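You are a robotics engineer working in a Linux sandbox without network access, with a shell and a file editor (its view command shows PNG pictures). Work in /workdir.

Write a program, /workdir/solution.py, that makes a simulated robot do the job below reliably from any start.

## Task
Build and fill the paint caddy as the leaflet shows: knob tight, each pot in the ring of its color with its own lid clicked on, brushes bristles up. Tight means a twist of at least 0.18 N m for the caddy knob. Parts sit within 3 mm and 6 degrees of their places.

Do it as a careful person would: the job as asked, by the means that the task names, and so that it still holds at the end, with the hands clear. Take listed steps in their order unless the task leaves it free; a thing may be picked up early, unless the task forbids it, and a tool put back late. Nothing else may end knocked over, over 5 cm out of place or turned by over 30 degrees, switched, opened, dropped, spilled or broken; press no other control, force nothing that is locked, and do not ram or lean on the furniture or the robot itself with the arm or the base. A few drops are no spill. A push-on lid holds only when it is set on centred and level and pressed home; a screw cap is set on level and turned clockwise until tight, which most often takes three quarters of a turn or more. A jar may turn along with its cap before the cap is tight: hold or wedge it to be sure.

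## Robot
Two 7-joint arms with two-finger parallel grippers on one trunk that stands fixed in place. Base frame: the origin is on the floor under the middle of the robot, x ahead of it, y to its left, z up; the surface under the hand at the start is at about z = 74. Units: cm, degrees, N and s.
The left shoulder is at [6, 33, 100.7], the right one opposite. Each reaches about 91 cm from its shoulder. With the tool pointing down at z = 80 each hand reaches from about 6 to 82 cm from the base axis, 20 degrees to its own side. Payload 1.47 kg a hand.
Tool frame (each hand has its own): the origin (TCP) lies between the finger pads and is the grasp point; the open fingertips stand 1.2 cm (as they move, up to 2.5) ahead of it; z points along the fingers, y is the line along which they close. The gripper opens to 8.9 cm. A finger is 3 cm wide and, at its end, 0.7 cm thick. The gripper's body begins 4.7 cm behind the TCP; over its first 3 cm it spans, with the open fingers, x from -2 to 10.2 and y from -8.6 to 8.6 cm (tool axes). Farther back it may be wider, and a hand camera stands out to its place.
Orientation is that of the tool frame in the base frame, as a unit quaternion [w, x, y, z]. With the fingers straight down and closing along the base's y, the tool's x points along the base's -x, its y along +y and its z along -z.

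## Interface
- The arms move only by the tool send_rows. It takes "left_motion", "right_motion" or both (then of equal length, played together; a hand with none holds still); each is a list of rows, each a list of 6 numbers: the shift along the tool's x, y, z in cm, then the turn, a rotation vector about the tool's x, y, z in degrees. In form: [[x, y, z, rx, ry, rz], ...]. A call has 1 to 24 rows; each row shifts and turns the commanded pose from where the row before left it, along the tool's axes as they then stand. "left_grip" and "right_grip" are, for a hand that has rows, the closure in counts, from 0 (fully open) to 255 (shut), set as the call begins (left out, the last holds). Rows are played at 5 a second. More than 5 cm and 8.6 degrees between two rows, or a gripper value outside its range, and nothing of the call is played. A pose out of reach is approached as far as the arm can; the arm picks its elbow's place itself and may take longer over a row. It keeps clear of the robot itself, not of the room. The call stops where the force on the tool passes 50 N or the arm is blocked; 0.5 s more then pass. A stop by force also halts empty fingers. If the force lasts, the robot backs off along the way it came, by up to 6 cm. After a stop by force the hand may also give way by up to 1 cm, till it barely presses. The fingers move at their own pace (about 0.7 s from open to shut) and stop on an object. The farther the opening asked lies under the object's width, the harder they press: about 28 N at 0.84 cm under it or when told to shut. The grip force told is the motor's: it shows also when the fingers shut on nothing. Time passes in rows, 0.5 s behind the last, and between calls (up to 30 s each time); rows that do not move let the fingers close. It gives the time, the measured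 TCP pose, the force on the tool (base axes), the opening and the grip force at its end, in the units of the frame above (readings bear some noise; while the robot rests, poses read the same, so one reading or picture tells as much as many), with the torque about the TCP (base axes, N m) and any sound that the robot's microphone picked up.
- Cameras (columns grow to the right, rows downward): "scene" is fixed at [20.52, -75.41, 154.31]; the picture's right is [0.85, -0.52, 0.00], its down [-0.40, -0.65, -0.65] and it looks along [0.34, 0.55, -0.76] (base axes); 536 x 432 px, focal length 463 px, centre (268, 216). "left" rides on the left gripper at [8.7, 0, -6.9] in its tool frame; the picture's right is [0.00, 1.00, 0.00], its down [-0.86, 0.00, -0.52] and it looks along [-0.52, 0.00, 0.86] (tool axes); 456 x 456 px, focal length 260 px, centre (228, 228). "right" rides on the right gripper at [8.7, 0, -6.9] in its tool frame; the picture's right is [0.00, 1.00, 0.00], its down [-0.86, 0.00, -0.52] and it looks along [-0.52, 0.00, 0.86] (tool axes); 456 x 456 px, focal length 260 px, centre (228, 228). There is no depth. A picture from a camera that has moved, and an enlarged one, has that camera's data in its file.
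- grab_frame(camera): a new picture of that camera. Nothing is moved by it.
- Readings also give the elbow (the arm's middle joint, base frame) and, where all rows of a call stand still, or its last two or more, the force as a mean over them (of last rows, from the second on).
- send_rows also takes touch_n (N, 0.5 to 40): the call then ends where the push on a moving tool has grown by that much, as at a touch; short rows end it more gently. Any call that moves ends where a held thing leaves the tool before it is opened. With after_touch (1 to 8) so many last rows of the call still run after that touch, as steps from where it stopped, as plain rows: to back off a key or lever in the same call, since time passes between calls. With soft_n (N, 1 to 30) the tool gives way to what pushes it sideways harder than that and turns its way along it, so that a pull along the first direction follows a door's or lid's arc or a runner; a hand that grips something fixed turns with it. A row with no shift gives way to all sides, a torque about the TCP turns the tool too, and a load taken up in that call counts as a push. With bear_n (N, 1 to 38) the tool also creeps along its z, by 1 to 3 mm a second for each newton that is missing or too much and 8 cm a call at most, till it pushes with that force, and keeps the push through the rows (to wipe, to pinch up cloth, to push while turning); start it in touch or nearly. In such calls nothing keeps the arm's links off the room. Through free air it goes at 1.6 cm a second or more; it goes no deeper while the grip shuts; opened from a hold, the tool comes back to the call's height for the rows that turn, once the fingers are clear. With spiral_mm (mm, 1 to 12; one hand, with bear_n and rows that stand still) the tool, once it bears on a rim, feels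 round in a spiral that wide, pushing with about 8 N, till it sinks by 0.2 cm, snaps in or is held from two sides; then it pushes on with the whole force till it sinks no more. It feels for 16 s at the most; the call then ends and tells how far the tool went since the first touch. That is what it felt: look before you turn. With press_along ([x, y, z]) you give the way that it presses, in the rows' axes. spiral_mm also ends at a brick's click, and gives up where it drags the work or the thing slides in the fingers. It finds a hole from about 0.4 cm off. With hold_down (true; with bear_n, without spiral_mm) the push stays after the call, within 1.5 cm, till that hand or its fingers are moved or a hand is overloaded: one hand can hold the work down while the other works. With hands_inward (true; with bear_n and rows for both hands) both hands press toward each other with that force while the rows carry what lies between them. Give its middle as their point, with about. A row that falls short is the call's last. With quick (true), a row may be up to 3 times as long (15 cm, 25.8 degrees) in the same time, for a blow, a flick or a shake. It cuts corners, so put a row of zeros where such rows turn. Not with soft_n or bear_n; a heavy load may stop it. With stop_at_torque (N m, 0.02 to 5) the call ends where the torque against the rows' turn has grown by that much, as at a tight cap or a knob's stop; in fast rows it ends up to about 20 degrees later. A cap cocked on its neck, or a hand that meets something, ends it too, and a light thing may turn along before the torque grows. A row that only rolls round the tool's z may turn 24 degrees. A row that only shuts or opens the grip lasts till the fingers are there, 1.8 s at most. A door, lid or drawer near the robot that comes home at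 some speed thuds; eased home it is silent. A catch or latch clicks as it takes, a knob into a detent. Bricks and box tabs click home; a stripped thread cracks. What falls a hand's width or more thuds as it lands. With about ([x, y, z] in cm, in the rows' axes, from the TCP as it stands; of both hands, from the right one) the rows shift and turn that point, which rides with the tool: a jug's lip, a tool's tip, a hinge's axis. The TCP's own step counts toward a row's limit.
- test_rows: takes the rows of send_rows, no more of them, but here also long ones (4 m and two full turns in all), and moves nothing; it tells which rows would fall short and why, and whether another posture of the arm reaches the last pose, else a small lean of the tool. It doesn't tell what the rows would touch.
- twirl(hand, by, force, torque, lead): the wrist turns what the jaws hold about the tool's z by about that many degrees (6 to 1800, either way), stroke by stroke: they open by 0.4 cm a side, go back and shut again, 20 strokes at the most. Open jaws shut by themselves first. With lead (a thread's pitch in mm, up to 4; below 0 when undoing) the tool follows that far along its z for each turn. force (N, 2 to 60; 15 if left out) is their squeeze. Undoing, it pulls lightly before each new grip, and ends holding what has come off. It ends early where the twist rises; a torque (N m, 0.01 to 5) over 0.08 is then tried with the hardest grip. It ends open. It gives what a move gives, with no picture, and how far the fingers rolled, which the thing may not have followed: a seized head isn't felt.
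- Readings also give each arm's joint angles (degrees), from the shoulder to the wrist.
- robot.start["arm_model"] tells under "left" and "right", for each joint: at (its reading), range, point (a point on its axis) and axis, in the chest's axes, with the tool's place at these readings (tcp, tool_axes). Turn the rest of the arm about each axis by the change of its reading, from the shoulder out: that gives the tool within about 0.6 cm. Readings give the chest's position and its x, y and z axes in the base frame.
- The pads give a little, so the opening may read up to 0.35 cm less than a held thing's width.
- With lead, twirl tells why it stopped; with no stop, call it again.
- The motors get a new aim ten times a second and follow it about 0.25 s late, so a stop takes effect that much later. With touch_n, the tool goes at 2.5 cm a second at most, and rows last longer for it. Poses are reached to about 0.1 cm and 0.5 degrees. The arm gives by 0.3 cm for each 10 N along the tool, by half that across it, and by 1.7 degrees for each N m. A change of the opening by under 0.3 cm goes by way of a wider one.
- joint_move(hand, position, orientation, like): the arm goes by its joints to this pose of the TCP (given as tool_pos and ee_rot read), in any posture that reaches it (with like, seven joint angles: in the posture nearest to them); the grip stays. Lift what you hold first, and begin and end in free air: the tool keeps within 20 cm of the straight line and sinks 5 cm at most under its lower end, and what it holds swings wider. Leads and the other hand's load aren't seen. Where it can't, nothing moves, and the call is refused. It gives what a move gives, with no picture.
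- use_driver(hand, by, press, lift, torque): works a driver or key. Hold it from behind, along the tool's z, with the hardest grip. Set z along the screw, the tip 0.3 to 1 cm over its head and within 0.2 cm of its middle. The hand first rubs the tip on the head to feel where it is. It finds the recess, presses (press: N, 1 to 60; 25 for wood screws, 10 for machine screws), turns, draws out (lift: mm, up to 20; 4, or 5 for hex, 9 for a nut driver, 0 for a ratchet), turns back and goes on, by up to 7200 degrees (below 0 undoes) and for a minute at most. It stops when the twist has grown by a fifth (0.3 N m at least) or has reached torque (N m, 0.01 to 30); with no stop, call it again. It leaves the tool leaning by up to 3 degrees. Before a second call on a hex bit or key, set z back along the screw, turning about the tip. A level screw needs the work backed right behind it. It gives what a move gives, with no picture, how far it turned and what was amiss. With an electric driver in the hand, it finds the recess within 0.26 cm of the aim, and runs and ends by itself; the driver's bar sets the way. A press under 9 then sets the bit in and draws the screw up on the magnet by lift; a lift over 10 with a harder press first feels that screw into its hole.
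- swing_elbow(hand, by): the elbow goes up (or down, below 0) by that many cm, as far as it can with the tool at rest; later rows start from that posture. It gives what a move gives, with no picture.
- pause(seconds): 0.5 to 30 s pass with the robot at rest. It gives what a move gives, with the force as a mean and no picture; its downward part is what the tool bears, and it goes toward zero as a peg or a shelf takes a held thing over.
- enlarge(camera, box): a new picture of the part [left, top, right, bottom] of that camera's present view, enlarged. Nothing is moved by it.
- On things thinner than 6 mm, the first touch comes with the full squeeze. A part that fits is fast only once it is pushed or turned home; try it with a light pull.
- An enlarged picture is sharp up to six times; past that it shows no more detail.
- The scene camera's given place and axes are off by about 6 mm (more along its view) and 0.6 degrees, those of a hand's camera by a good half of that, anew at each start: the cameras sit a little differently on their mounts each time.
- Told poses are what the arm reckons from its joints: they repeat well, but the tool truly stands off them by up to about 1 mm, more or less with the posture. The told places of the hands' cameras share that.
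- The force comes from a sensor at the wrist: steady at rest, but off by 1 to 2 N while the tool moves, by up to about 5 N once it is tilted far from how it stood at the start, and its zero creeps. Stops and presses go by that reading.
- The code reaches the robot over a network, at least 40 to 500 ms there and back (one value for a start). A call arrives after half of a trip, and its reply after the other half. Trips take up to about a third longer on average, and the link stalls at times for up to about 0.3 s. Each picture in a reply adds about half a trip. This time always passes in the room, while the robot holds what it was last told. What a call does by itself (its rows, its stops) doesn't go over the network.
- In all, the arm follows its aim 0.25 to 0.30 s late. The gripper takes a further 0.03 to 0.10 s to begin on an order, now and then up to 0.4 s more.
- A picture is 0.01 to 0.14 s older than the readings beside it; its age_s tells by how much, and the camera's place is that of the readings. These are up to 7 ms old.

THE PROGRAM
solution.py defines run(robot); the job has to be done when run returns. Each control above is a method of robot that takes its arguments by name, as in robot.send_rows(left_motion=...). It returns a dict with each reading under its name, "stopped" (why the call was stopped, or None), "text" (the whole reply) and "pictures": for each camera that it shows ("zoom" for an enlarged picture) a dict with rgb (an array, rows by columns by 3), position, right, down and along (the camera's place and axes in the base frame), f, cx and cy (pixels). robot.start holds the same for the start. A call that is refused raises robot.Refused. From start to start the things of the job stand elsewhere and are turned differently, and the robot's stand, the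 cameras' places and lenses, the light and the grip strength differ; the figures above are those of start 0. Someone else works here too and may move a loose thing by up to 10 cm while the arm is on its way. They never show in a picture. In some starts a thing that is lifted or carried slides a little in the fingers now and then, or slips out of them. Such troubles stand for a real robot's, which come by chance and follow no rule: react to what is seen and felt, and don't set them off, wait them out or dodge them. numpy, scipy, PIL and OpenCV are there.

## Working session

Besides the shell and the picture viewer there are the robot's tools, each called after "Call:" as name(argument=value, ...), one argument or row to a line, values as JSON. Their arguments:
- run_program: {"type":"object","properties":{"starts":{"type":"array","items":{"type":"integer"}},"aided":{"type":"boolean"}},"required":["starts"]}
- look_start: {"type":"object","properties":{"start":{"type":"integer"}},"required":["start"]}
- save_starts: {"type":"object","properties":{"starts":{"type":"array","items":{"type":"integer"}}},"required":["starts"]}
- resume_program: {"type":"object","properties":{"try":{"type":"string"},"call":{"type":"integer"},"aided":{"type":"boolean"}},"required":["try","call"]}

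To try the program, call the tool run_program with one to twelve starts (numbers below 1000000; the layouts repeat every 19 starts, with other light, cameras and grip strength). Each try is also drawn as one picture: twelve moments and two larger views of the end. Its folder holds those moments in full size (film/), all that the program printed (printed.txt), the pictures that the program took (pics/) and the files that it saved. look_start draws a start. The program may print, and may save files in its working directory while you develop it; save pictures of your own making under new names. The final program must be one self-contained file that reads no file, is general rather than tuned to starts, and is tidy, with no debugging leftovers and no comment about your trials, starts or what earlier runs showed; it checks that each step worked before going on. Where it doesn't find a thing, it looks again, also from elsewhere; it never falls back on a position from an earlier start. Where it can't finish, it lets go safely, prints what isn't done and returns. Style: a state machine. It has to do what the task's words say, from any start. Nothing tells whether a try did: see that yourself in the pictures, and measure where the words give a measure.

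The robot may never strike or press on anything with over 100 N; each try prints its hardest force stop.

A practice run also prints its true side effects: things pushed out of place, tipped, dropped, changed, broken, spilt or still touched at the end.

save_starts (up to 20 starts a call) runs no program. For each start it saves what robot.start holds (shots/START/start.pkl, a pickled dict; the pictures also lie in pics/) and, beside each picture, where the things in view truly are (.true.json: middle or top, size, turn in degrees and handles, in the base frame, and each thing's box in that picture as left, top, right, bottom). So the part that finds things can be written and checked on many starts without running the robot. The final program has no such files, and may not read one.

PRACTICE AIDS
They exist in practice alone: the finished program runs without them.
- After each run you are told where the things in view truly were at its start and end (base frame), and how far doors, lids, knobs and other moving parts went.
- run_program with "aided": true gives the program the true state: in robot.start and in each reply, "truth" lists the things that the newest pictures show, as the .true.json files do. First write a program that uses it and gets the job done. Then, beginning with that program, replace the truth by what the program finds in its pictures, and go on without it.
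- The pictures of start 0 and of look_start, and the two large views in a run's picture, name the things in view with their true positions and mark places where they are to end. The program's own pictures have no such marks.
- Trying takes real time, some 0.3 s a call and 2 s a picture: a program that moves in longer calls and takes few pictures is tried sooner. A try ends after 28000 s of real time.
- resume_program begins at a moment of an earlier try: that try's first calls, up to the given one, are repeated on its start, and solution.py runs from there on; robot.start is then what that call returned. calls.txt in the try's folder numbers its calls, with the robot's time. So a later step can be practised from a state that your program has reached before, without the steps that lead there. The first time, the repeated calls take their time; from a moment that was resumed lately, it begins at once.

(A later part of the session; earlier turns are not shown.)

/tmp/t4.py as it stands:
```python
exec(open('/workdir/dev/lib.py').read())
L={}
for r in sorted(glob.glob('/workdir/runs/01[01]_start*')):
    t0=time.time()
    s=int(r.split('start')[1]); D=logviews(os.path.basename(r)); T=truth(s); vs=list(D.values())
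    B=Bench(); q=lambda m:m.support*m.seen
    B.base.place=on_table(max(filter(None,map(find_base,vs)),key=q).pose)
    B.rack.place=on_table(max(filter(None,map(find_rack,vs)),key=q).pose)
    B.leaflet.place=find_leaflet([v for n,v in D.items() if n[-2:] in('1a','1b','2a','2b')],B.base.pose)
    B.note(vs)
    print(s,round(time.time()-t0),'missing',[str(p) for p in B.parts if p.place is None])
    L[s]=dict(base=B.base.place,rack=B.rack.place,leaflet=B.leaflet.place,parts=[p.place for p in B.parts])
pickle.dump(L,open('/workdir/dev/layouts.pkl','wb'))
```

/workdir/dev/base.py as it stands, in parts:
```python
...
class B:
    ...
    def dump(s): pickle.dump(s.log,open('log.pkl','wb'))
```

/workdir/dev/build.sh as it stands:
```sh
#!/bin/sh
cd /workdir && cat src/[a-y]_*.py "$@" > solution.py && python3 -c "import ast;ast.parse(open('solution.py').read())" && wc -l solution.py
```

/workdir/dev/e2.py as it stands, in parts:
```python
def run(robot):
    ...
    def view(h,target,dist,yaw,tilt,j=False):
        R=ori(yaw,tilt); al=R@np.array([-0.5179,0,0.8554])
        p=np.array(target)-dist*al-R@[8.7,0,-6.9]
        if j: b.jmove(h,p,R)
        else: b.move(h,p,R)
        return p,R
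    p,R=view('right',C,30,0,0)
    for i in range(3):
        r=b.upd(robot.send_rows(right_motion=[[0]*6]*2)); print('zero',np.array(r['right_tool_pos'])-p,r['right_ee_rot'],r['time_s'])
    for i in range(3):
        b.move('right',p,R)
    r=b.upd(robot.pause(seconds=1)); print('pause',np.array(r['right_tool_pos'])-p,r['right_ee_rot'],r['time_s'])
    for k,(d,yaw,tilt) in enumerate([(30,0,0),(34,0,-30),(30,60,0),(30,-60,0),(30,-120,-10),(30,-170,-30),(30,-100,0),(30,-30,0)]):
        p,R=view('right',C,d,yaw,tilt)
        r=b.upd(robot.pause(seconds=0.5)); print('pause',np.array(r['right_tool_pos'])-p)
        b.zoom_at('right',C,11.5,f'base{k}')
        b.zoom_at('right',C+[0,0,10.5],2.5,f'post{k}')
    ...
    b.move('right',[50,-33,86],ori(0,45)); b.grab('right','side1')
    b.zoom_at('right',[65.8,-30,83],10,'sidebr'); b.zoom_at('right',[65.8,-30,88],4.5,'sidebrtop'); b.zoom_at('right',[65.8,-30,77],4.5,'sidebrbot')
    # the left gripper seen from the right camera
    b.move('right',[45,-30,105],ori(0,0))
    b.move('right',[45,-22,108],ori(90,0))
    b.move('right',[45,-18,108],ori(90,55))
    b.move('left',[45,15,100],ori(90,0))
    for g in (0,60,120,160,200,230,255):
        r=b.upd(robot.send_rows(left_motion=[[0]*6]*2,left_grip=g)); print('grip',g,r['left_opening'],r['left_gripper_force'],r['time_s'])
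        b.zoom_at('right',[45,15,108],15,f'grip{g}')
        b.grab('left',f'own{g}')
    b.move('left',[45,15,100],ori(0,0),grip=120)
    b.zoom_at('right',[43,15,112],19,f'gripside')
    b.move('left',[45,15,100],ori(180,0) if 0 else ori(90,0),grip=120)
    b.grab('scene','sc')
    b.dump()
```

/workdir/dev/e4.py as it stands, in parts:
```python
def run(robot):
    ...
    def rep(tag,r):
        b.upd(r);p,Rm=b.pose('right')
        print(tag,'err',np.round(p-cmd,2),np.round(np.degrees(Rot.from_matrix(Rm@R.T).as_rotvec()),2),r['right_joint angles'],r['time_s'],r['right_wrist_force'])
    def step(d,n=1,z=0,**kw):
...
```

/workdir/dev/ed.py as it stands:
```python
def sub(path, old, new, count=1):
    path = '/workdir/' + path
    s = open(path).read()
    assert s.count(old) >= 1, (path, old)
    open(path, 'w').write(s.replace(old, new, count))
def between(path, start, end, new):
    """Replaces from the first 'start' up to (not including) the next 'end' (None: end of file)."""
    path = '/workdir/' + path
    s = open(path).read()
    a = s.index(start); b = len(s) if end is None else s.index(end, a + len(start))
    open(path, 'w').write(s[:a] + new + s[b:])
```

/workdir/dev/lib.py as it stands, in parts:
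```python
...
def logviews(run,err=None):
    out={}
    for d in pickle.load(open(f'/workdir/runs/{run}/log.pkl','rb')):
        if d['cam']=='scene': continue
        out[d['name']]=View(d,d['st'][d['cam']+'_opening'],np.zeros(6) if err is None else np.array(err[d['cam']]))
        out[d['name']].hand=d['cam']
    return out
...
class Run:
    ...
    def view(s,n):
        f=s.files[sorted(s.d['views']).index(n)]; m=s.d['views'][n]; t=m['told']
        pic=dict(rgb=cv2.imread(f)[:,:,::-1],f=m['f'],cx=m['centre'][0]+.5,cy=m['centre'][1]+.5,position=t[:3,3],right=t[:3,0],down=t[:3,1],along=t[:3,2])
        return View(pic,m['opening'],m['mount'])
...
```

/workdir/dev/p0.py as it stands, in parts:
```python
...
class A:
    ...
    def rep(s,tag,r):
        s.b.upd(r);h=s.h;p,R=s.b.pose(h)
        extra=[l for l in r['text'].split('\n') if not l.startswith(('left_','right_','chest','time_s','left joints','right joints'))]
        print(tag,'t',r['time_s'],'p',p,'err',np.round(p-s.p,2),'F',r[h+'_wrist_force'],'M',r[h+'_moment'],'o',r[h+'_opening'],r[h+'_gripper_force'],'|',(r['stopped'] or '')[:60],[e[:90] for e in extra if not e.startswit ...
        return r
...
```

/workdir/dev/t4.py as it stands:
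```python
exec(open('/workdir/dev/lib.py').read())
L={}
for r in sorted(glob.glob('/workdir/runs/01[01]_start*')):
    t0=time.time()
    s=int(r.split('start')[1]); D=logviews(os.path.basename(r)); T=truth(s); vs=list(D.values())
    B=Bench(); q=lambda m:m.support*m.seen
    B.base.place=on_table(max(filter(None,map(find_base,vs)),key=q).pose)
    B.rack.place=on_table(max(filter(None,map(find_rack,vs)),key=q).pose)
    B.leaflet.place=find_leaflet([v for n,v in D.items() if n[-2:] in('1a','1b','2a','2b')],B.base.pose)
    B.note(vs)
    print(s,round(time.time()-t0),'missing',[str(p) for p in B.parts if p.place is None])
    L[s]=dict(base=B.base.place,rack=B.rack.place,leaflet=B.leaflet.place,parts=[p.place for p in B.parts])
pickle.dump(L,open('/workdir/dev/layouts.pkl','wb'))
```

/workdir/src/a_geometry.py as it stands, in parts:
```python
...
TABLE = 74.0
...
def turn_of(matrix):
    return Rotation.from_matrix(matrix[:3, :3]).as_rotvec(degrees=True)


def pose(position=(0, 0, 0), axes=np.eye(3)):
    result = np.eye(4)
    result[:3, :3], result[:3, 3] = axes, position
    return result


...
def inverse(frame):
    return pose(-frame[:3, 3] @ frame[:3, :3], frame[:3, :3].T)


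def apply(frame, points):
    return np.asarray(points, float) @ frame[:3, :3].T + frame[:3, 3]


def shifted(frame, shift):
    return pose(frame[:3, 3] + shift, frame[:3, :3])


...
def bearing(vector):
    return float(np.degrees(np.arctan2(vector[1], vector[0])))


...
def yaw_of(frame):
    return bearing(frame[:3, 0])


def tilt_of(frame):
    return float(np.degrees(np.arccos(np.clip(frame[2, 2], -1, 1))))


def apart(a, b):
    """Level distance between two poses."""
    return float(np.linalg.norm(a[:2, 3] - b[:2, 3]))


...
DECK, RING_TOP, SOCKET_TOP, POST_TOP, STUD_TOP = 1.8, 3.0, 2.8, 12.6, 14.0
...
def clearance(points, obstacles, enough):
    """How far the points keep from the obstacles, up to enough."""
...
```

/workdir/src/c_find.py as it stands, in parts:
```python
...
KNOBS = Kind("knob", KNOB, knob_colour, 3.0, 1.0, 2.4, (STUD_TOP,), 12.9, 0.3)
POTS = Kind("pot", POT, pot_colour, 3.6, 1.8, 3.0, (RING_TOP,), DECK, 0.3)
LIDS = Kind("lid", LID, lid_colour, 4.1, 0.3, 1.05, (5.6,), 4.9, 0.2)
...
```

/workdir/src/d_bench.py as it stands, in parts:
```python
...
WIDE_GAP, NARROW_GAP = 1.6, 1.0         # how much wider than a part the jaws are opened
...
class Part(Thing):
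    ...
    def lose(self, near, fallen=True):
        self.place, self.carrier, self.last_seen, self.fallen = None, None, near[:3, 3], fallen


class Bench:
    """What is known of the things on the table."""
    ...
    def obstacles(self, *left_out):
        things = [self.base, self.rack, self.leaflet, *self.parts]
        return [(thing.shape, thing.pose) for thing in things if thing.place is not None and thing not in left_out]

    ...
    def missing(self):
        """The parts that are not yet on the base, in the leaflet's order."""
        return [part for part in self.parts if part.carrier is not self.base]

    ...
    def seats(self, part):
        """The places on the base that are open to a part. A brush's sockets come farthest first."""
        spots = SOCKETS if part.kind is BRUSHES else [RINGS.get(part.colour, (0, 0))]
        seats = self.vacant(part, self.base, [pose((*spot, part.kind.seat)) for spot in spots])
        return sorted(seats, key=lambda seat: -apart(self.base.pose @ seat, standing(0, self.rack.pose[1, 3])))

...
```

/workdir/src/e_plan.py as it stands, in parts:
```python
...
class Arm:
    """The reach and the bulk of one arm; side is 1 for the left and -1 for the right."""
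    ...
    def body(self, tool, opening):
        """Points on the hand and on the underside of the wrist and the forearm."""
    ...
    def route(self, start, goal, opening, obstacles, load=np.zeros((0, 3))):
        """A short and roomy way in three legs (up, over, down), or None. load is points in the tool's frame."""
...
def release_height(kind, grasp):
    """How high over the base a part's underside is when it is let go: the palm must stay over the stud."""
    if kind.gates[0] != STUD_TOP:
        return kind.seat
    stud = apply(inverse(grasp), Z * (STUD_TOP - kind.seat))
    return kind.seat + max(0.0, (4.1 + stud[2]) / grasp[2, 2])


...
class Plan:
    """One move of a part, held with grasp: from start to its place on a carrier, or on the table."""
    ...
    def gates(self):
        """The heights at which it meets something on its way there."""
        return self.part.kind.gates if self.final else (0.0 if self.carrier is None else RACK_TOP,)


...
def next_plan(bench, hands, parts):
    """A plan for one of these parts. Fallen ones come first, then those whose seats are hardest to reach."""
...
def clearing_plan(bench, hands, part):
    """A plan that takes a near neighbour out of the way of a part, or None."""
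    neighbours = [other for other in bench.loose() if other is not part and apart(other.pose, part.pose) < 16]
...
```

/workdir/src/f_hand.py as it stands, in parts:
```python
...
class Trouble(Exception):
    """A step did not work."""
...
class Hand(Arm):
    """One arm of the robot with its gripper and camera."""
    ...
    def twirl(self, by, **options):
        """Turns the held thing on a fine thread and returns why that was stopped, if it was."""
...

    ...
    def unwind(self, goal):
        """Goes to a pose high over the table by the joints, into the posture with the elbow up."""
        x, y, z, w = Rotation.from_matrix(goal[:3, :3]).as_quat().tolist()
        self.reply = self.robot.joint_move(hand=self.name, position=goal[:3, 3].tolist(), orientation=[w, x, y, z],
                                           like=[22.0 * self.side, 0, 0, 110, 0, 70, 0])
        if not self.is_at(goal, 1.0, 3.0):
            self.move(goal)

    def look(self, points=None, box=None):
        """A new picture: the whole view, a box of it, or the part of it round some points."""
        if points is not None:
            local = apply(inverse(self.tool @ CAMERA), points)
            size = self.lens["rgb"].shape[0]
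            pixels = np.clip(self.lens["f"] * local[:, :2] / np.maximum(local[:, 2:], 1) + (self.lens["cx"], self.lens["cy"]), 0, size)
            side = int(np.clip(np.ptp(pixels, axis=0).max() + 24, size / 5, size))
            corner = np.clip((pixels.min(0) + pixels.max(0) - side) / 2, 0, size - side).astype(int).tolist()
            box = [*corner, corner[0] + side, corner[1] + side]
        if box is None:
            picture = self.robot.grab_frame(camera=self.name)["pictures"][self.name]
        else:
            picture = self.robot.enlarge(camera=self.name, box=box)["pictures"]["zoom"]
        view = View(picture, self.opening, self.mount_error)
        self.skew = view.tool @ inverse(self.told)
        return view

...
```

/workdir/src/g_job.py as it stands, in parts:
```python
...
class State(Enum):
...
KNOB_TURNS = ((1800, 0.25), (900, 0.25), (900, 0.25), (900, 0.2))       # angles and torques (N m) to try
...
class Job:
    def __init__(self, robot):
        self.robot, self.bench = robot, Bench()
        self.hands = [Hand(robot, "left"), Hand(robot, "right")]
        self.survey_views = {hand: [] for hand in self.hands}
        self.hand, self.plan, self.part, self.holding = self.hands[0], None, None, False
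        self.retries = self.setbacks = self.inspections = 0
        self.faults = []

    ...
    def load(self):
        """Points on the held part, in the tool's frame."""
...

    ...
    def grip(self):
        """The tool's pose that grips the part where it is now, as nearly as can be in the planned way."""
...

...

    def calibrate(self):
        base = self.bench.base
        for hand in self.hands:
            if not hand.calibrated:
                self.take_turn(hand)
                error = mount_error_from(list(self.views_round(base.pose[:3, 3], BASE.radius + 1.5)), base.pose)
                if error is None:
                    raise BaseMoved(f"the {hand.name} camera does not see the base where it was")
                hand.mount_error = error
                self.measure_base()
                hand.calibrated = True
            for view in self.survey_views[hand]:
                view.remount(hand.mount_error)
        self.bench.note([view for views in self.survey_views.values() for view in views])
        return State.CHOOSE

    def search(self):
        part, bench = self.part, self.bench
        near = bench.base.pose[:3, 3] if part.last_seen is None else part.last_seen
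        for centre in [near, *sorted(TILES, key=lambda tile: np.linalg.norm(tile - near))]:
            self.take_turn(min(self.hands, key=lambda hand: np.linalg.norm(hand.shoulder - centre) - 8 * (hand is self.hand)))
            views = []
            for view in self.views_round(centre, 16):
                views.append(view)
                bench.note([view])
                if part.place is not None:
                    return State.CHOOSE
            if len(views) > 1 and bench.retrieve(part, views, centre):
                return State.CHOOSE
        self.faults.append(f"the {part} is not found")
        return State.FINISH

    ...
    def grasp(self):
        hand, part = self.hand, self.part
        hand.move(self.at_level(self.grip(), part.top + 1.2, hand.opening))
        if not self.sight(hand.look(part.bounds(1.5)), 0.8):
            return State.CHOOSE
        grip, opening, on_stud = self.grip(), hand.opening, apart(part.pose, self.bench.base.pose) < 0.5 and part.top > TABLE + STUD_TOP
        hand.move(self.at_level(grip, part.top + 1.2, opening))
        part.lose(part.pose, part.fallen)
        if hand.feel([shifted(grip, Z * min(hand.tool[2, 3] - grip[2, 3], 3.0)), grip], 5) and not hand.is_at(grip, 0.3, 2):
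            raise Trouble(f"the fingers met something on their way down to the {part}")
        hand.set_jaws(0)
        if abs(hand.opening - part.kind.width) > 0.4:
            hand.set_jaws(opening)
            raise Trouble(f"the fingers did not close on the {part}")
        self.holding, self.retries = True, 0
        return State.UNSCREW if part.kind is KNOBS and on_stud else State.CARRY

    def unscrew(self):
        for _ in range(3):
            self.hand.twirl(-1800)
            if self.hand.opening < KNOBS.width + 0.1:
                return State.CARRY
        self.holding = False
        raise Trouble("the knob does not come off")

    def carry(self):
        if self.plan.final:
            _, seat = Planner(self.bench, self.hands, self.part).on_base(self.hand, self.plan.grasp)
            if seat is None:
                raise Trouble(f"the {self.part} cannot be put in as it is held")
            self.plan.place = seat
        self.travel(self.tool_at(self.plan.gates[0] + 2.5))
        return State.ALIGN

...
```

```bash
cd /workdir && python3 - <<'EOF'
exec(open('/workdir/dev/ed.py').read())
sub('src/g_job.py','''        self.holding = False
        self.part.lose(self.plan.target)
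        for by, torque in KNOB_TURNS:
            stopped = self.hand.twirl(by, torque=torque)
            if stopped:
                self.part.fast = "torque asked" in stopped
                break
        if not self.part.fast:
            raise Trouble("the knob does not get tight")
        return State.RELEASE
''','''        stopped = next(filter(None, (self.hand.twirl(by, torque=torque) for by, torque in KNOB_TURNS)), "")
        self.holding, self.part.fast = False, "torque asked" in stopped
        if not self.part.fast:
            self.part.lose(self.plan.target)
            raise Trouble("the knob does not get tight")
        return State.RELEASE
''')
sub('src/g_job.py','''        grip, opening, on_stud = self.grip(), hand.opening, apart(part.pose, self.bench.base.pose) < 0.5 and part.top > TABLE + STUD_TOP
''','''        grip, opening = self.grip(), hand.opening
        on_stud = part.kind is KNOBS and apart(part.pose, self.bench.base.pose) < 0.5 and part.top > TABLE + STUD_TOP
''')
sub('src/g_job.py','State.UNSCREW if part.kind is KNOBS and on_stud else','State.UNSCREW if on_stud else')
EOF
cat > dev/z_debug.py <<'EOF'


# ---- development tail
import pickle as _pk, time as _time, traceback as _tb
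np.set_printoptions(precision=2, suppress=True, linewidth=220)
_D = {'t': 0.0, 'f': None, 'pic': 0, 'truth': {}, 'job': None}
def _log(*a):
    if _D['f'] is None: _D['f'] = open('log.txt', 'w')
    print(f"{_D['t']:6.1f}", *a, file=_D['f'], flush=True)
def _things(r):
    t = r.get('truth') or []
    return t['things'] if isinstance(t, dict) else t
class _Robot:
    def __init__(s, r): s.r = r; s.start = r.start; s.Refused = r.Refused; s.n = 0
    def __getattr__(s, name):
        f = getattr(s.r, name)
        def call(**kw):
            s.n += 1
            try: r = f(**kw)
            except s.r.Refused as e:
                _log(f'   #{s.n}', name, 'REFUSED', e); raise
            _D['t'] = r.get('time_s', _D['t'])
            if name in ('grab_frame', 'enlarge'):
                _D['pic'] = s.n; _D['truth'][s.n] = _things(r); return r
            h = kw.get('hand') or ('left' if 'left_motion' in kw else 'right')
            if h + '_tool_pos' in r:
                extra = [l[:70] for l in r['text'].split('\n') if l.startswith(('heard', 'fingers', 'strokes'))]
                opts = {k: v for k, v in kw.items() if not k.endswith('motion') and k not in ('hand', 'position', 'orientation', 'like')}
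                _log(f'   #{s.n}', name[:5], h[0], len(kw.get(h + '_motion', [])), opts or '', 'p', r[h + '_tool_pos'], 'F', r[h + '_wrist_force'], 'M', r[h + '_moment'][2], 'o', r[h + '_opening'], 'ez', r[h + '_elbow'][2], 'J', [round(j) for j in r[h + '_joint angles']], (r['stopped'] or '')[:110], extra or '')
            return r
        return call
def _truth_of(part):
    for x in _D['truth'].get(_D['pic'], []):
        if part and part.kind.name.split()[-1] in x['name'] and (part.kind not in (POTS, LIDS) or part.colour in x['name']) and 'rack' not in x['name']:
            _log('  truth', {k: v for k, v in x.items() if k not in ('box', 'handles')})
def _wrap_state(name):
    f = getattr(Job, name)
    def g(self):
        _log(name.upper(), self.part or ''); c = _time.process_time()
        out = f(self)
        if name == 'choose' and out is State.APPROACH:
            p = self.plan
            _log('  plan', p.part, p.hand.name, 'cost', round(p.cost, 1), 'lean', round(bearing((-p.grasp[2, 2], p.grasp[0, 2]))), 'at', p.start[:3, 3], 'tilt', round(tilt_of(p.start)), 'yaw', round(yaw_of(p.start)), '->', round(yaw_of(p.target)), 'base' if p.final else 'table', 'cpu', round(_time.process_time() - c, 1))
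        if name == 'calibrate':
            _log('  mounts', [h.mount_error for h in self.hands], 'parts', [(str(p), None if p.place is None else p.pose[:2, 3].round(1).tolist()) for p in self.bench.parts])
        if name == 'search':
            p = self.part
            _log('  found', p, None if p.place is None else ('middle', apply(p.pose, Z * p.shape.height / 2), 'axis', p.pose[:3, 2], 'fallen', p.fallen, 'carrier', p.carrier is not None), 'cpu', round(_time.process_time() - c, 1)); _truth_of(p)
        _D.setdefault('states', []).append((self.robot.n, out.name, _snapshot(self)))
        return out
    setattr(Job, name, g)
_F = ('fast', 'fallen', 'last_seen', 'setbacks')
def _snapshot(j):
    b = j.bench; T = [b.base, b.rack, b.leaflet] + b.parts; ix = lambda t: None if t is None else T.index(t)
    p = j.plan
    return dict(things=[(t.place, ix(t.carrier)) for t in T], extra=[{k: getattr(t, k) for k in _F} for t in b.parts], mounts=[h.mount_error for h in j.hands], skews=[h.skew for h in j.hands], hand=j.hands.index(j.hand), part=ix(j.part), holding=j.holding,
                plan=None if p is None else dict(vars(p), part=ix(p.part), hand=j.hands.index(p.hand), carrier=ix(p.carrier)))
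def _restore(j, s):
    b = j.bench; T = [b.base, b.rack, b.leaflet] + b.parts; th = lambda i: None if i is None else T[i]
    for t, (pl, c) in zip(T, s['things']): t.place, t.carrier = pl, th(c)
    for t, e in zip(b.parts, s['extra']): vars(t).update(e)
    for h, m, k in zip(j.hands, s['mounts'], s['skews']): h.mount_error, h.skew, h.calibrated = m, k, True
    j.hand = j.hands[s['hand']]; j.part, j.holding = th(s['part']), s['holding']
    if s['plan']: j.plan = Plan(**dict(s['plan'], part=th(s['plan']['part']), hand=j.hands[s['plan']['hand']], carrier=th(s['plan']['carrier'])))
for _s in State:
    if _s is not State.FINISH: _wrap_state(_s.name.lower())
_names = {id(v): k for k, v in list(globals().items()) if isinstance(v, Shape)}
_locate = locate
def locate(view, shape, frame, spans, play, pivot=None, others=(), keep=3):
    m = _locate(view, shape, frame, spans, play, pivot, others, keep)
    if hasattr(view, 'n') and _D['job'].bench.leaflet.place is not None:
        d = turn_of(m.pose @ inverse(frame))
        _log(f'      fit {_names.get(id(shape))} pic#{view.n} s{m.support:.2f} v{m.seen:.2f} at', m.pose[:3, 3], 'shift', m.pose[:3, 3] - frame[:3, 3], 'turn', d, 'tilt', round(tilt_of(m.pose), 1))
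        _D.setdefault('fits', []).append(dict(n=view.n, shape=_names.get(id(shape)), frame=frame, pose=m.pose, spans=spans, play=play, pivot=pivot, others=[(_names.get(id(s)), f) for s, f in others]))
    return m
_seat = Job.seat_match
def _seat2(self, views, part):
    m = _seat(self, views, part)
    _log(f'      fit {_names.get(id(part.shape))} pic#{views[0].n} s{m.support:.2f} v{m.seen:.2f} at', (part.pose @ m.pose)[:3, 3], 'shift', m.pose[:3, 3], 'turn', turn_of(m.pose), 'tilt', round(tilt_of(m.pose), 1))
    for v in views: _D.setdefault('fits', []).append(dict(n=v.n, shape=_names.get(id(part.shape)), frame=part.pose, pose=part.pose @ m.pose, others=[(_names.get(id(s)), f) for s, f in self.bench.obstacles(part)]))
    return m
Job.seat_match = _seat2
_lsq = least_squares
def least_squares(*a):
    r = _lsq(*a); _log('      mount cost', round(r.cost, 1), len(r.fun)); return r
_ff = find_fallen
def find_fallen(views, shape, colour, around, others, hunches):
    c = _time.process_time()
    r = _ff(views, shape, colour, around, others, hunches)
    _D.setdefault('fallen', []).append(dict(ns=[v.n for v in views], shape=_names[id(shape)], colour=colour, around=around, others=[(_names.get(id(s)), f) for s, f in others], hunches=hunches, result=r))
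    _log('      fallen', [v.n for v in views], None if r is None else r[:3, 3], 'cpu', round(_time.process_time() - c, 1))
    return r
_look = Hand.look
def _look2(self, points=None, box=None):
    v = _look(self, points, box); v.n = _D['pic']
    _D.setdefault('views', {})[v.n] = dict(hand=self.name, told=v.told, f=v.f, centre=v.centre, opening=v.opening, mount=self.mount_error)
    return v
Hand.look = _look2
_hold = Job.measure_hold
def _hold2(self):
    g = self.plan.grasp; r = _hold(self); a, b = inverse(g), inverse(self.plan.grasp)
    _log('      hold: origin in tool', b[:3, 3], 'change', b[:3, 3] - a[:3, 3], 'turn', turn_of(b @ inverse(a)), r)
    return r
Job.measure_hold = _hold2
_setback = Job.setback
def _setback2(self, trouble):
    _log('TROUBLE', trouble, '|', self.hand.reply['text'][-400:].replace('\n', ' | '))
    self.robot.grab_frame(camera='scene'); _log('  scene pic', self.robot.n); _truth_of(self.part)
    return _setback(self, trouble)
Job.setback = _setback2
def run(robot):
    j = _D['job'] = Job(_Robot(robot))
    try:
        if 'MAIN' in globals(): MAIN(j)
        else: j.run()
    except Exception:
        _log(_tb.format_exc()); print(_tb.format_exc()[-900:])
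    finally:
        _pk.dump({k: _D.get(k) for k in ('states', 'fits', 'views', 'truth', 'fallen')}, open('log.pkl', 'wb'))
EOF
cat > dev/t7.py <<'EOF'
exec(open('/workdir/dev/lib.py').read())
L=pickle.load(open('/workdir/dev/layouts.pkl','rb'))
arms=[Arm(1),Arm(-1)]
def lean_of(g): return round(bearing((-g[2,2],g[0,2])))
for s in map(int,sys.argv[1:]):
    d=L[s]; B=Bench(); B.base.place,B.rack.place,B.leaflet.place=d['base'],d['rack'],d['leaflet']
    for p,f in zip(B.parts,d['parts']): p.place=f
    t0=time.time(); out=[]
    while B.missing():
        kind=B.missing()[0].kind; cands=[p for p in B.missing() if p.kind is kind]
        pl=next_plan(B,arms,cands) or clearing_plan(B,arms,cands[0])
        if not pl:
            p=cands[0]
            out.append(f'\n    !!{p} at {p.pose[:2,3].round()}\n'); p.place,p.carrier=B.seats(p)[0],B.base; continue
        p=pl.part; kind=p.kind
        goal=shifted(pl.target,Z*(pl.gates[0]-pl.seat+2.5))@pl.grasp
        O=B.obstacles(p)
        r=pl.hand.route(pl.start@pl.grasp,goal,kind.width,O,apply(inverse(pl.grasp),p.shape.skin))
        c1=clearance(pl.hand.body(pl.start@pl.grasp,p.gape),O,2); c2=clearance(pl.hand.body(shifted(pl.target,Z*(release_height(kind,pl.grasp)-kind.seat)*pl.final)@pl.grasp,kind.width+NARROW_GAP),O,2)
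        if pl.cost>5 or not r or min(c1,c2)<.45: out.append(f"{p.colour[0]+kind.name[0]}{'LR'[pl.hand.side<0]}{lean_of(pl.grasp)}{'' if pl.final else '>'}:{pl.cost:.1f}({c1:.1f},{c2:.1f})"+(f"/{r[0][-1][2,3]-pl.grasp[2,3]-TABLE:.0f}" if r else '/NOROUTE'))
        p.place,p.carrier=pl.place,pl.carrier
    print(s,B.base.pose[:2,3].round(),round(time.time()-t0),'s',' '.join(out),flush=True)
EOF
(OMP_NUM_THREADS=1 timeout 550 python3 dev/t4.py > /tmp/t4.txt 2>&1 &) ; OMP_NUM_THREADS=1 timeout 550 python3 dev/t7.py 0 1 2 3 4 5 6 7 8 9 10 11 12 13 14 15 17; cat /tmp/t4.txt
```

```text
0 [60. -6.] 17 s 
1 [63. -2.] 17 s gpL10:5.4(2.0,0.5)/10 ypL10:5.8(2.0,0.5)/10 glR0:5.1(2.0,0.7)/10
2 [ 62. -12.] 19 s gkL22>:5.1(2.0,2.0)/8 gpL0>:6.0(2.0,2.0)/8
3 [ 61. -13.] 19 s 
4 [57.  3.] 19 s 
5 [62.  1.] 21 s 
6 [ 60. -11.] 21 s ypR10:5.9(2.0,0.9)/10 opL15>:5.9(2.0,2.0)/8
7 [60.  2.] 17 s 
8 [62.  3.] 19 s blR18>:5.9(1.9,2.0)/20
9 [56. -7.] 17 s 
10 [59. -8.] 15 s gpL10:5.8(2.0,0.5)/10
11 [62.  1.] 29 s gpL50:6.5(2.0,0.5)/8 blR-10:5.6(1.5,0.7)/18Traceback (most recent call last):
  File "/workdir/dev/t7.py", line 6, in <module>
    d=L[s]; B=Bench(); B.base.place,B.rack.place,B.leaflet.place=d['base'],d['rack'],d['leaflet']
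      ~^^^
KeyError: 12
```

```bash
cd /workdir && dev/build.sh dev/z_debug.py; cat /tmp/t4.txt
```

```text
1977 solution.py
```

Call:
run_program(
  starts=[25,16,18,30],
  aided=true,
)

```text
start 25: the program ran to its end; ended at 1023 s after 490 calls; force stops 0; side effects: none; picture: runs/017_start25/film.png
truly, at the start (base frame, cm): caddy base middle [60.2, -11.1, 81.0], turned -82.0 degrees; red paint pot middle [53.9, 5.4, 75.9], turned -41.0 degrees; orange paint pot middle [79.2, 18.0, 75.9], turned 134.0 degrees; yellow paint pot middle [51.6, 28.3, 75.9], turned -7.0 degrees; green paint pot middle [48.3, 13.4, 75.9], turned -76.0 degrees; blue paint pot middle [64.6, 31.3, 75.9], turned 88.0 degrees; purple paint pot middle [40.0, 25.8, 75.9], turned 157.0 degrees; spacer tube middle [39.7, -13.2, 76.6], turned 113.0 degrees; brush holder middle [39.2, 11.7, 74.9], turned -147.0 degrees; carrying grip middle [57.2, 24.6, 76.0], turned 87.0 degrees; chubby brush middle [64.0, -27.4, 83.1], turned 88.0 degrees; chubby brush middle [63.8, -32.9, 83.1], turned 158.0 degrees; chubby brush middle [63.6, -38.4, 83.1], turned -132.0 degrees; chubby brush middle [63.4, -43.9, 83.1], turned -62.0 degrees; red pot lid middle [42.4, -24.3, 74.6], turned -77.0 degrees; orange pot lid middle [75.6, -43.5, 74.6], turned -59.0 degrees
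truly, at the end (base frame, cm): caddy base middle [53.5, -10.0, 81.0], turned -82.0 degrees; red paint pot middle [46.3, -10.9, 77.7], turned -61.0 degrees; orange paint pot middle [50.8, -16.8, 77.7], turned 179.0 degrees; yellow paint pot middle [58.0, -15.7, 77.7], turned -90.0 degrees; green paint pot middle [60.7, -8.9, 77.7], turned -76.0 degrees; blue paint pot middle [56.3, -3.2, 77.7], turned 21.0 degrees; purple paint pot middle [49.0, -4.3, 77.7], turned 80.0 degrees; spacer tube middle [53.4, -10.0, 78.4], turned 104.0 degrees; brush holder middle [53.5, -10.0, 81.9], turned -172.0 degrees; carrying grip middle [53.4, -10.0, 84.8], turned 59.0 degrees; chubby brush middle [64.0, -27.4, 83.1], turned 88.0 degrees; chubby brush middle [63.8, -32.9, 83.1], turned 158.0 degrees; chubby brush middle [63.6, -38.4, 83.1], turned -132.0 degrees; chubby brush middle [63.4, -43.9, 83.1], turned -62.0 degrees; red pot lid middle [46.3, -10.9, 79.5], turned -54.0 degrees; orange pot lid middle [73.0, -45.7, 74.6], turned 115.0 degrees
Trouble: the base is not where it was
Trouble: the right hand did not get where it was sent (stopped in row 14 (right hand): the held thing left the tool; the commanded pose is now the measured one)
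Trouble: no hand can get at the orange lid
Trouble: no hand can get at the orange lid
Trouble: no hand can get at the orange lid
Trouble: no hand can get at the orange lid
Trouble: no hand can get at the orange lid
Trouble: no hand can get at the orange lid
Trouble: no hand can get at the orange lid
Not done: no hand can get at the orange lid; not in place: orange lid, teal brush, teal brush, teal brush, teal brush

start 16: the program ran to its end; ended at 1006 s after 506 calls; force stops 0; side effects: none; picture: runs/017_start16/film.png
truly, at the start (base frame, cm): caddy base middle [57.3, 4.0, 81.0], turned -93.0 degrees; red paint pot middle [80.5, 32.4, 75.9], turned 79.0 degrees; orange paint pot middle [36.7, 30.3, 75.9], turned -171.0 degrees; yellow paint pot middle [34.8, -4.2, 75.9], turned -150.0 degrees; green paint pot middle [43.4, 45.9, 75.9], turned 44.0 degrees; blue paint pot middle [56.5, 48.6, 75.9], turned 62.0 degrees; purple paint pot middle [43.2, 31.3, 75.9], turned -99.0 degrees; spacer tube middle [72.7, 4.9, 76.6], turned 170.0 degrees; brush holder middle [64.5, 25.9, 74.9], turned 153.0 degrees; carrying grip middle [56.7, 41.3, 76.0], turned 36.0 degrees; chubby brush middle [61.7, -15.8, 83.1], turned 88.0 degrees; chubby brush middle [61.5, -21.3, 83.1], turned 158.0 degrees; chubby brush middle [61.4, -26.8, 83.1], turned -132.0 degrees; chubby brush middle [61.2, -32.3, 83.1], turned -62.0 degrees; red pot lid middle [44.8, -27.9, 74.6], turned -176.0 degrees; orange pot lid middle [42.0, -3.8, 74.6], turned 179.0 degrees
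truly, at the end (base frame, cm): caddy base middle [57.3, 4.1, 81.0], turned -94.0 degrees; red paint pot middle [50.0, 4.5, 77.7], turned 38.0 degrees; orange paint pot middle [53.3, -2.0, 77.7], turned 118.0 degrees; green paint pot middle [64.6, 3.6, 77.7], turned 70.0 degrees; blue paint pot middle [61.3, 10.1, 77.7], turned -31.0 degrees; purple paint pot middle [54.0, 10.5, 77.7], turned 160.0 degrees; spacer tube middle [57.3, 4.1, 78.4], turned 156.0 degrees; brush holder middle [57.3, 4.0, 81.9], turned 87.0 degrees; carrying grip middle [57.3, 4.1, 84.8], turned 11.0 degrees; chubby brush middle [59.7, 6.2, 84.3], turned 79.0 degrees; chubby brush middle [59.4, 1.6, 84.3], turned 74.0 degrees; chubby brush middle [55.2, 6.4, 84.3], turned -141.0 degrees; chubby brush middle [55.0, 1.9, 84.3], turned -18.0 degrees; red pot lid middle [50.0, 4.5, 79.5], turned -156.0 degrees; orange pot lid middle [53.3, -2.0, 79.5], turned -154.0 degrees; yellow pot lid middle [60.6, -2.4, 79.5], turned 126.0 degrees
The caddy is built and filled.

start 18: the program ran to its end; ended at 1560 s after 716 calls; force stops 0; side effects: none; picture: runs/017_start18/film.png
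truly, at the start (base frame, cm): caddy base middle [59.1, 2.5, 81.0], turned -91.0 degrees; red paint pot middle [67.7, 52.1, 75.9], turned 24.0 degrees; orange paint pot middle [81.1, 25.8, 75.9], turned -164.0 degrees; yellow paint pot middle [41.0, 16.1, 75.9], turned 132.0 degrees; green paint pot middle [67.7, 19.2, 75.9], turned 92.0 degrees; blue paint pot middle [61.9, 34.1, 75.9], turned -1.0 degrees; purple paint pot middle [38.0, 43.4, 75.9], turned -43.0 degrees; spacer tube middle [59.5, 19.0, 76.6], turned -176.0 degrees; brush holder middle [38.6, 0.6, 74.9], turned 81.0 degrees; carrying grip middle [46.2, 22.6, 76.0], turned 130.0 degrees; chubby brush middle [63.8, -15.7, 83.1], turned 73.0 degrees; chubby brush middle [62.2, -21.0, 83.1], turned 143.0 degrees; chubby brush middle [60.6, -26.2, 83.1], turned -147.0 degrees; chubby brush middle [59.0, -31.5, 83.1], turned -77.0 degrees; red pot lid middle [51.5, -30.7, 74.6], turned -103.0 degrees; orange pot lid middle [37.5, -11.5, 74.6], turned 56.0 degrees
truly, at the end (base frame, cm): caddy base middle [59.1, 2.5, 81.0], turned -91.0 degrees; red paint pot middle [51.8, 2.6, 77.7], turned -21.0 degrees; orange paint pot middle [55.4, -3.8, 77.7], turned -140.0 degrees; green paint pot middle [66.3, 2.3, 77.7], turned 76.0 degrees; blue paint pot middle [62.9, 8.8, 77.7], turned -77.0 degrees; purple paint pot middle [55.6, 8.9, 77.7], turned -157.0 degrees; spacer tube middle [59.1, 2.4, 78.4], turned 168.0 degrees; brush holder middle [59.0, 2.5, 81.9], turned -1.0 degrees; carrying grip middle [59.1, 2.5, 84.8], turned 114.0 degrees; chubby brush middle [61.4, 4.7, 84.3], turned 75.0 degrees; chubby brush middle [61.3, 0.3, 84.3], turned 69.0 degrees; chubby brush middle [56.9, 4.8, 84.3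], turned 124.0 degrees; chubby brush middle [56.8, 0.3, 84.3], turned -20.0 degrees; red pot lid middle [51.8, 2.6, 79.5], turned -44.0 degrees; orange pot lid middle [55.4, -3.8, 79.5], turned 108.0 degrees; yellow pot lid middle [62.6, -3.9, 79.5], turned 111.0 degrees
Trouble: the teal brush does not go into its place
Trouble: the teal brush does not go into its place
Trouble: the teal brush keeps sliding in the fingers
Trouble: the teal brush does not go into its place
Trouble: the teal brush does not go into its place
Trouble: the teal brush does not go into its place
The caddy is built and filled.

start 30: the program ran to its end; ended at 1330 s after 640 calls; force stops 0; side effects: none; picture: runs/017_start30/film.png
truly, at the start (base frame, cm): caddy base middle [61.6, 0.9, 81.0], turned -91.0 degrees; red paint pot middle [75.9, 6.8, 75.9], turned -23.0 degrees; orange paint pot middle [75.3, 18.6, 75.9], turned 122.0 degrees; yellow paint pot middle [66.4, 35.0, 75.9], turned 57.0 degrees; green paint pot middle [86.7, 25.9, 75.9], turned 67.0 degrees; blue paint pot middle [37.8, 0.3, 75.9], turned 47.0 degrees; purple paint pot middle [43.4, 21.1, 75.9], turned -51.0 degrees; spacer tube middle [44.6, 1.6, 76.6], turned 158.0 degrees; brush holder middle [58.6, 25.2, 74.9], turned -168.0 degrees; carrying grip middle [77.4, -8.7, 76.0], turned -135.0 degrees; chubby brush middle [70.0, -19.7, 83.1], turned 90.0 degrees; chubby brush middle [70.0, -25.3, 83.1], turned 160.0 degrees; chubby brush middle [70.0, -30.8, 83.1], turned -130.0 degrees; chubby brush middle [70.0, -36.3, 83.1], turned -60.0 degrees; red pot lid middle [66.4, -44.3, 74.6], turned -130.0 degrees; orange pot lid middle [74.1, -43.4, 74.6], turned 76.0 degrees
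truly, at the end (base frame, cm): caddy base middle [61.6, 1.0, 81.0], turned -91.0 degrees; red paint pot middle [54.4, 1.0, 77.7], turned -54.0 degrees; orange paint pot middle [58.0, -5.3, 77.7], turned 159.0 degrees; yellow paint pot middle [65.3, -5.4, 77.7], turned -42.0 degrees; green paint pot middle [69.0, 0.9, 77.7], turned 111.0 degrees; blue paint pot middle [65.4, 7.3, 77.7], turned 17.0 degrees; purple paint pot middle [58.0, 7.3, 77.7], turned -77.0 degrees; spacer tube middle [61.6, 0.9, 78.4], turned 164.0 degrees; brush holder middle [61.6, 0.9, 81.9], turned 89.0 degrees; carrying grip middle [61.7, 1.0, 84.8], turned -107.0 degrees; chubby brush middle [63.9, 3.3, 84.3], turned 82.0 degrees; chubby brush middle [63.9, -1.4, 84.3], turned 77.0 degrees; chubby brush middle [59.5, 3.2, 84.3], turned -138.0 degrees; chubby brush middle [59.4, -1.3, 84.3], turned -13.0 degrees; red pot lid middle [54.4, 1.0, 79.5], turned -138.0 degrees; orange pot lid middle [58.0, -5.3, 79.5], turned -165.0 degrees
Trouble: the left hand did not get where it was sent (stopped in row 9 (left hand): the held thing left the tool; the commanded pose is now the measured one)
Trouble: the left hand did not get where it was sent (stopped in row 12 (left hand): the held thing left the tool; the commanded pose is now the measured one)
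Trouble: the green pot does not go into its place
The caddy is built and filled.
```

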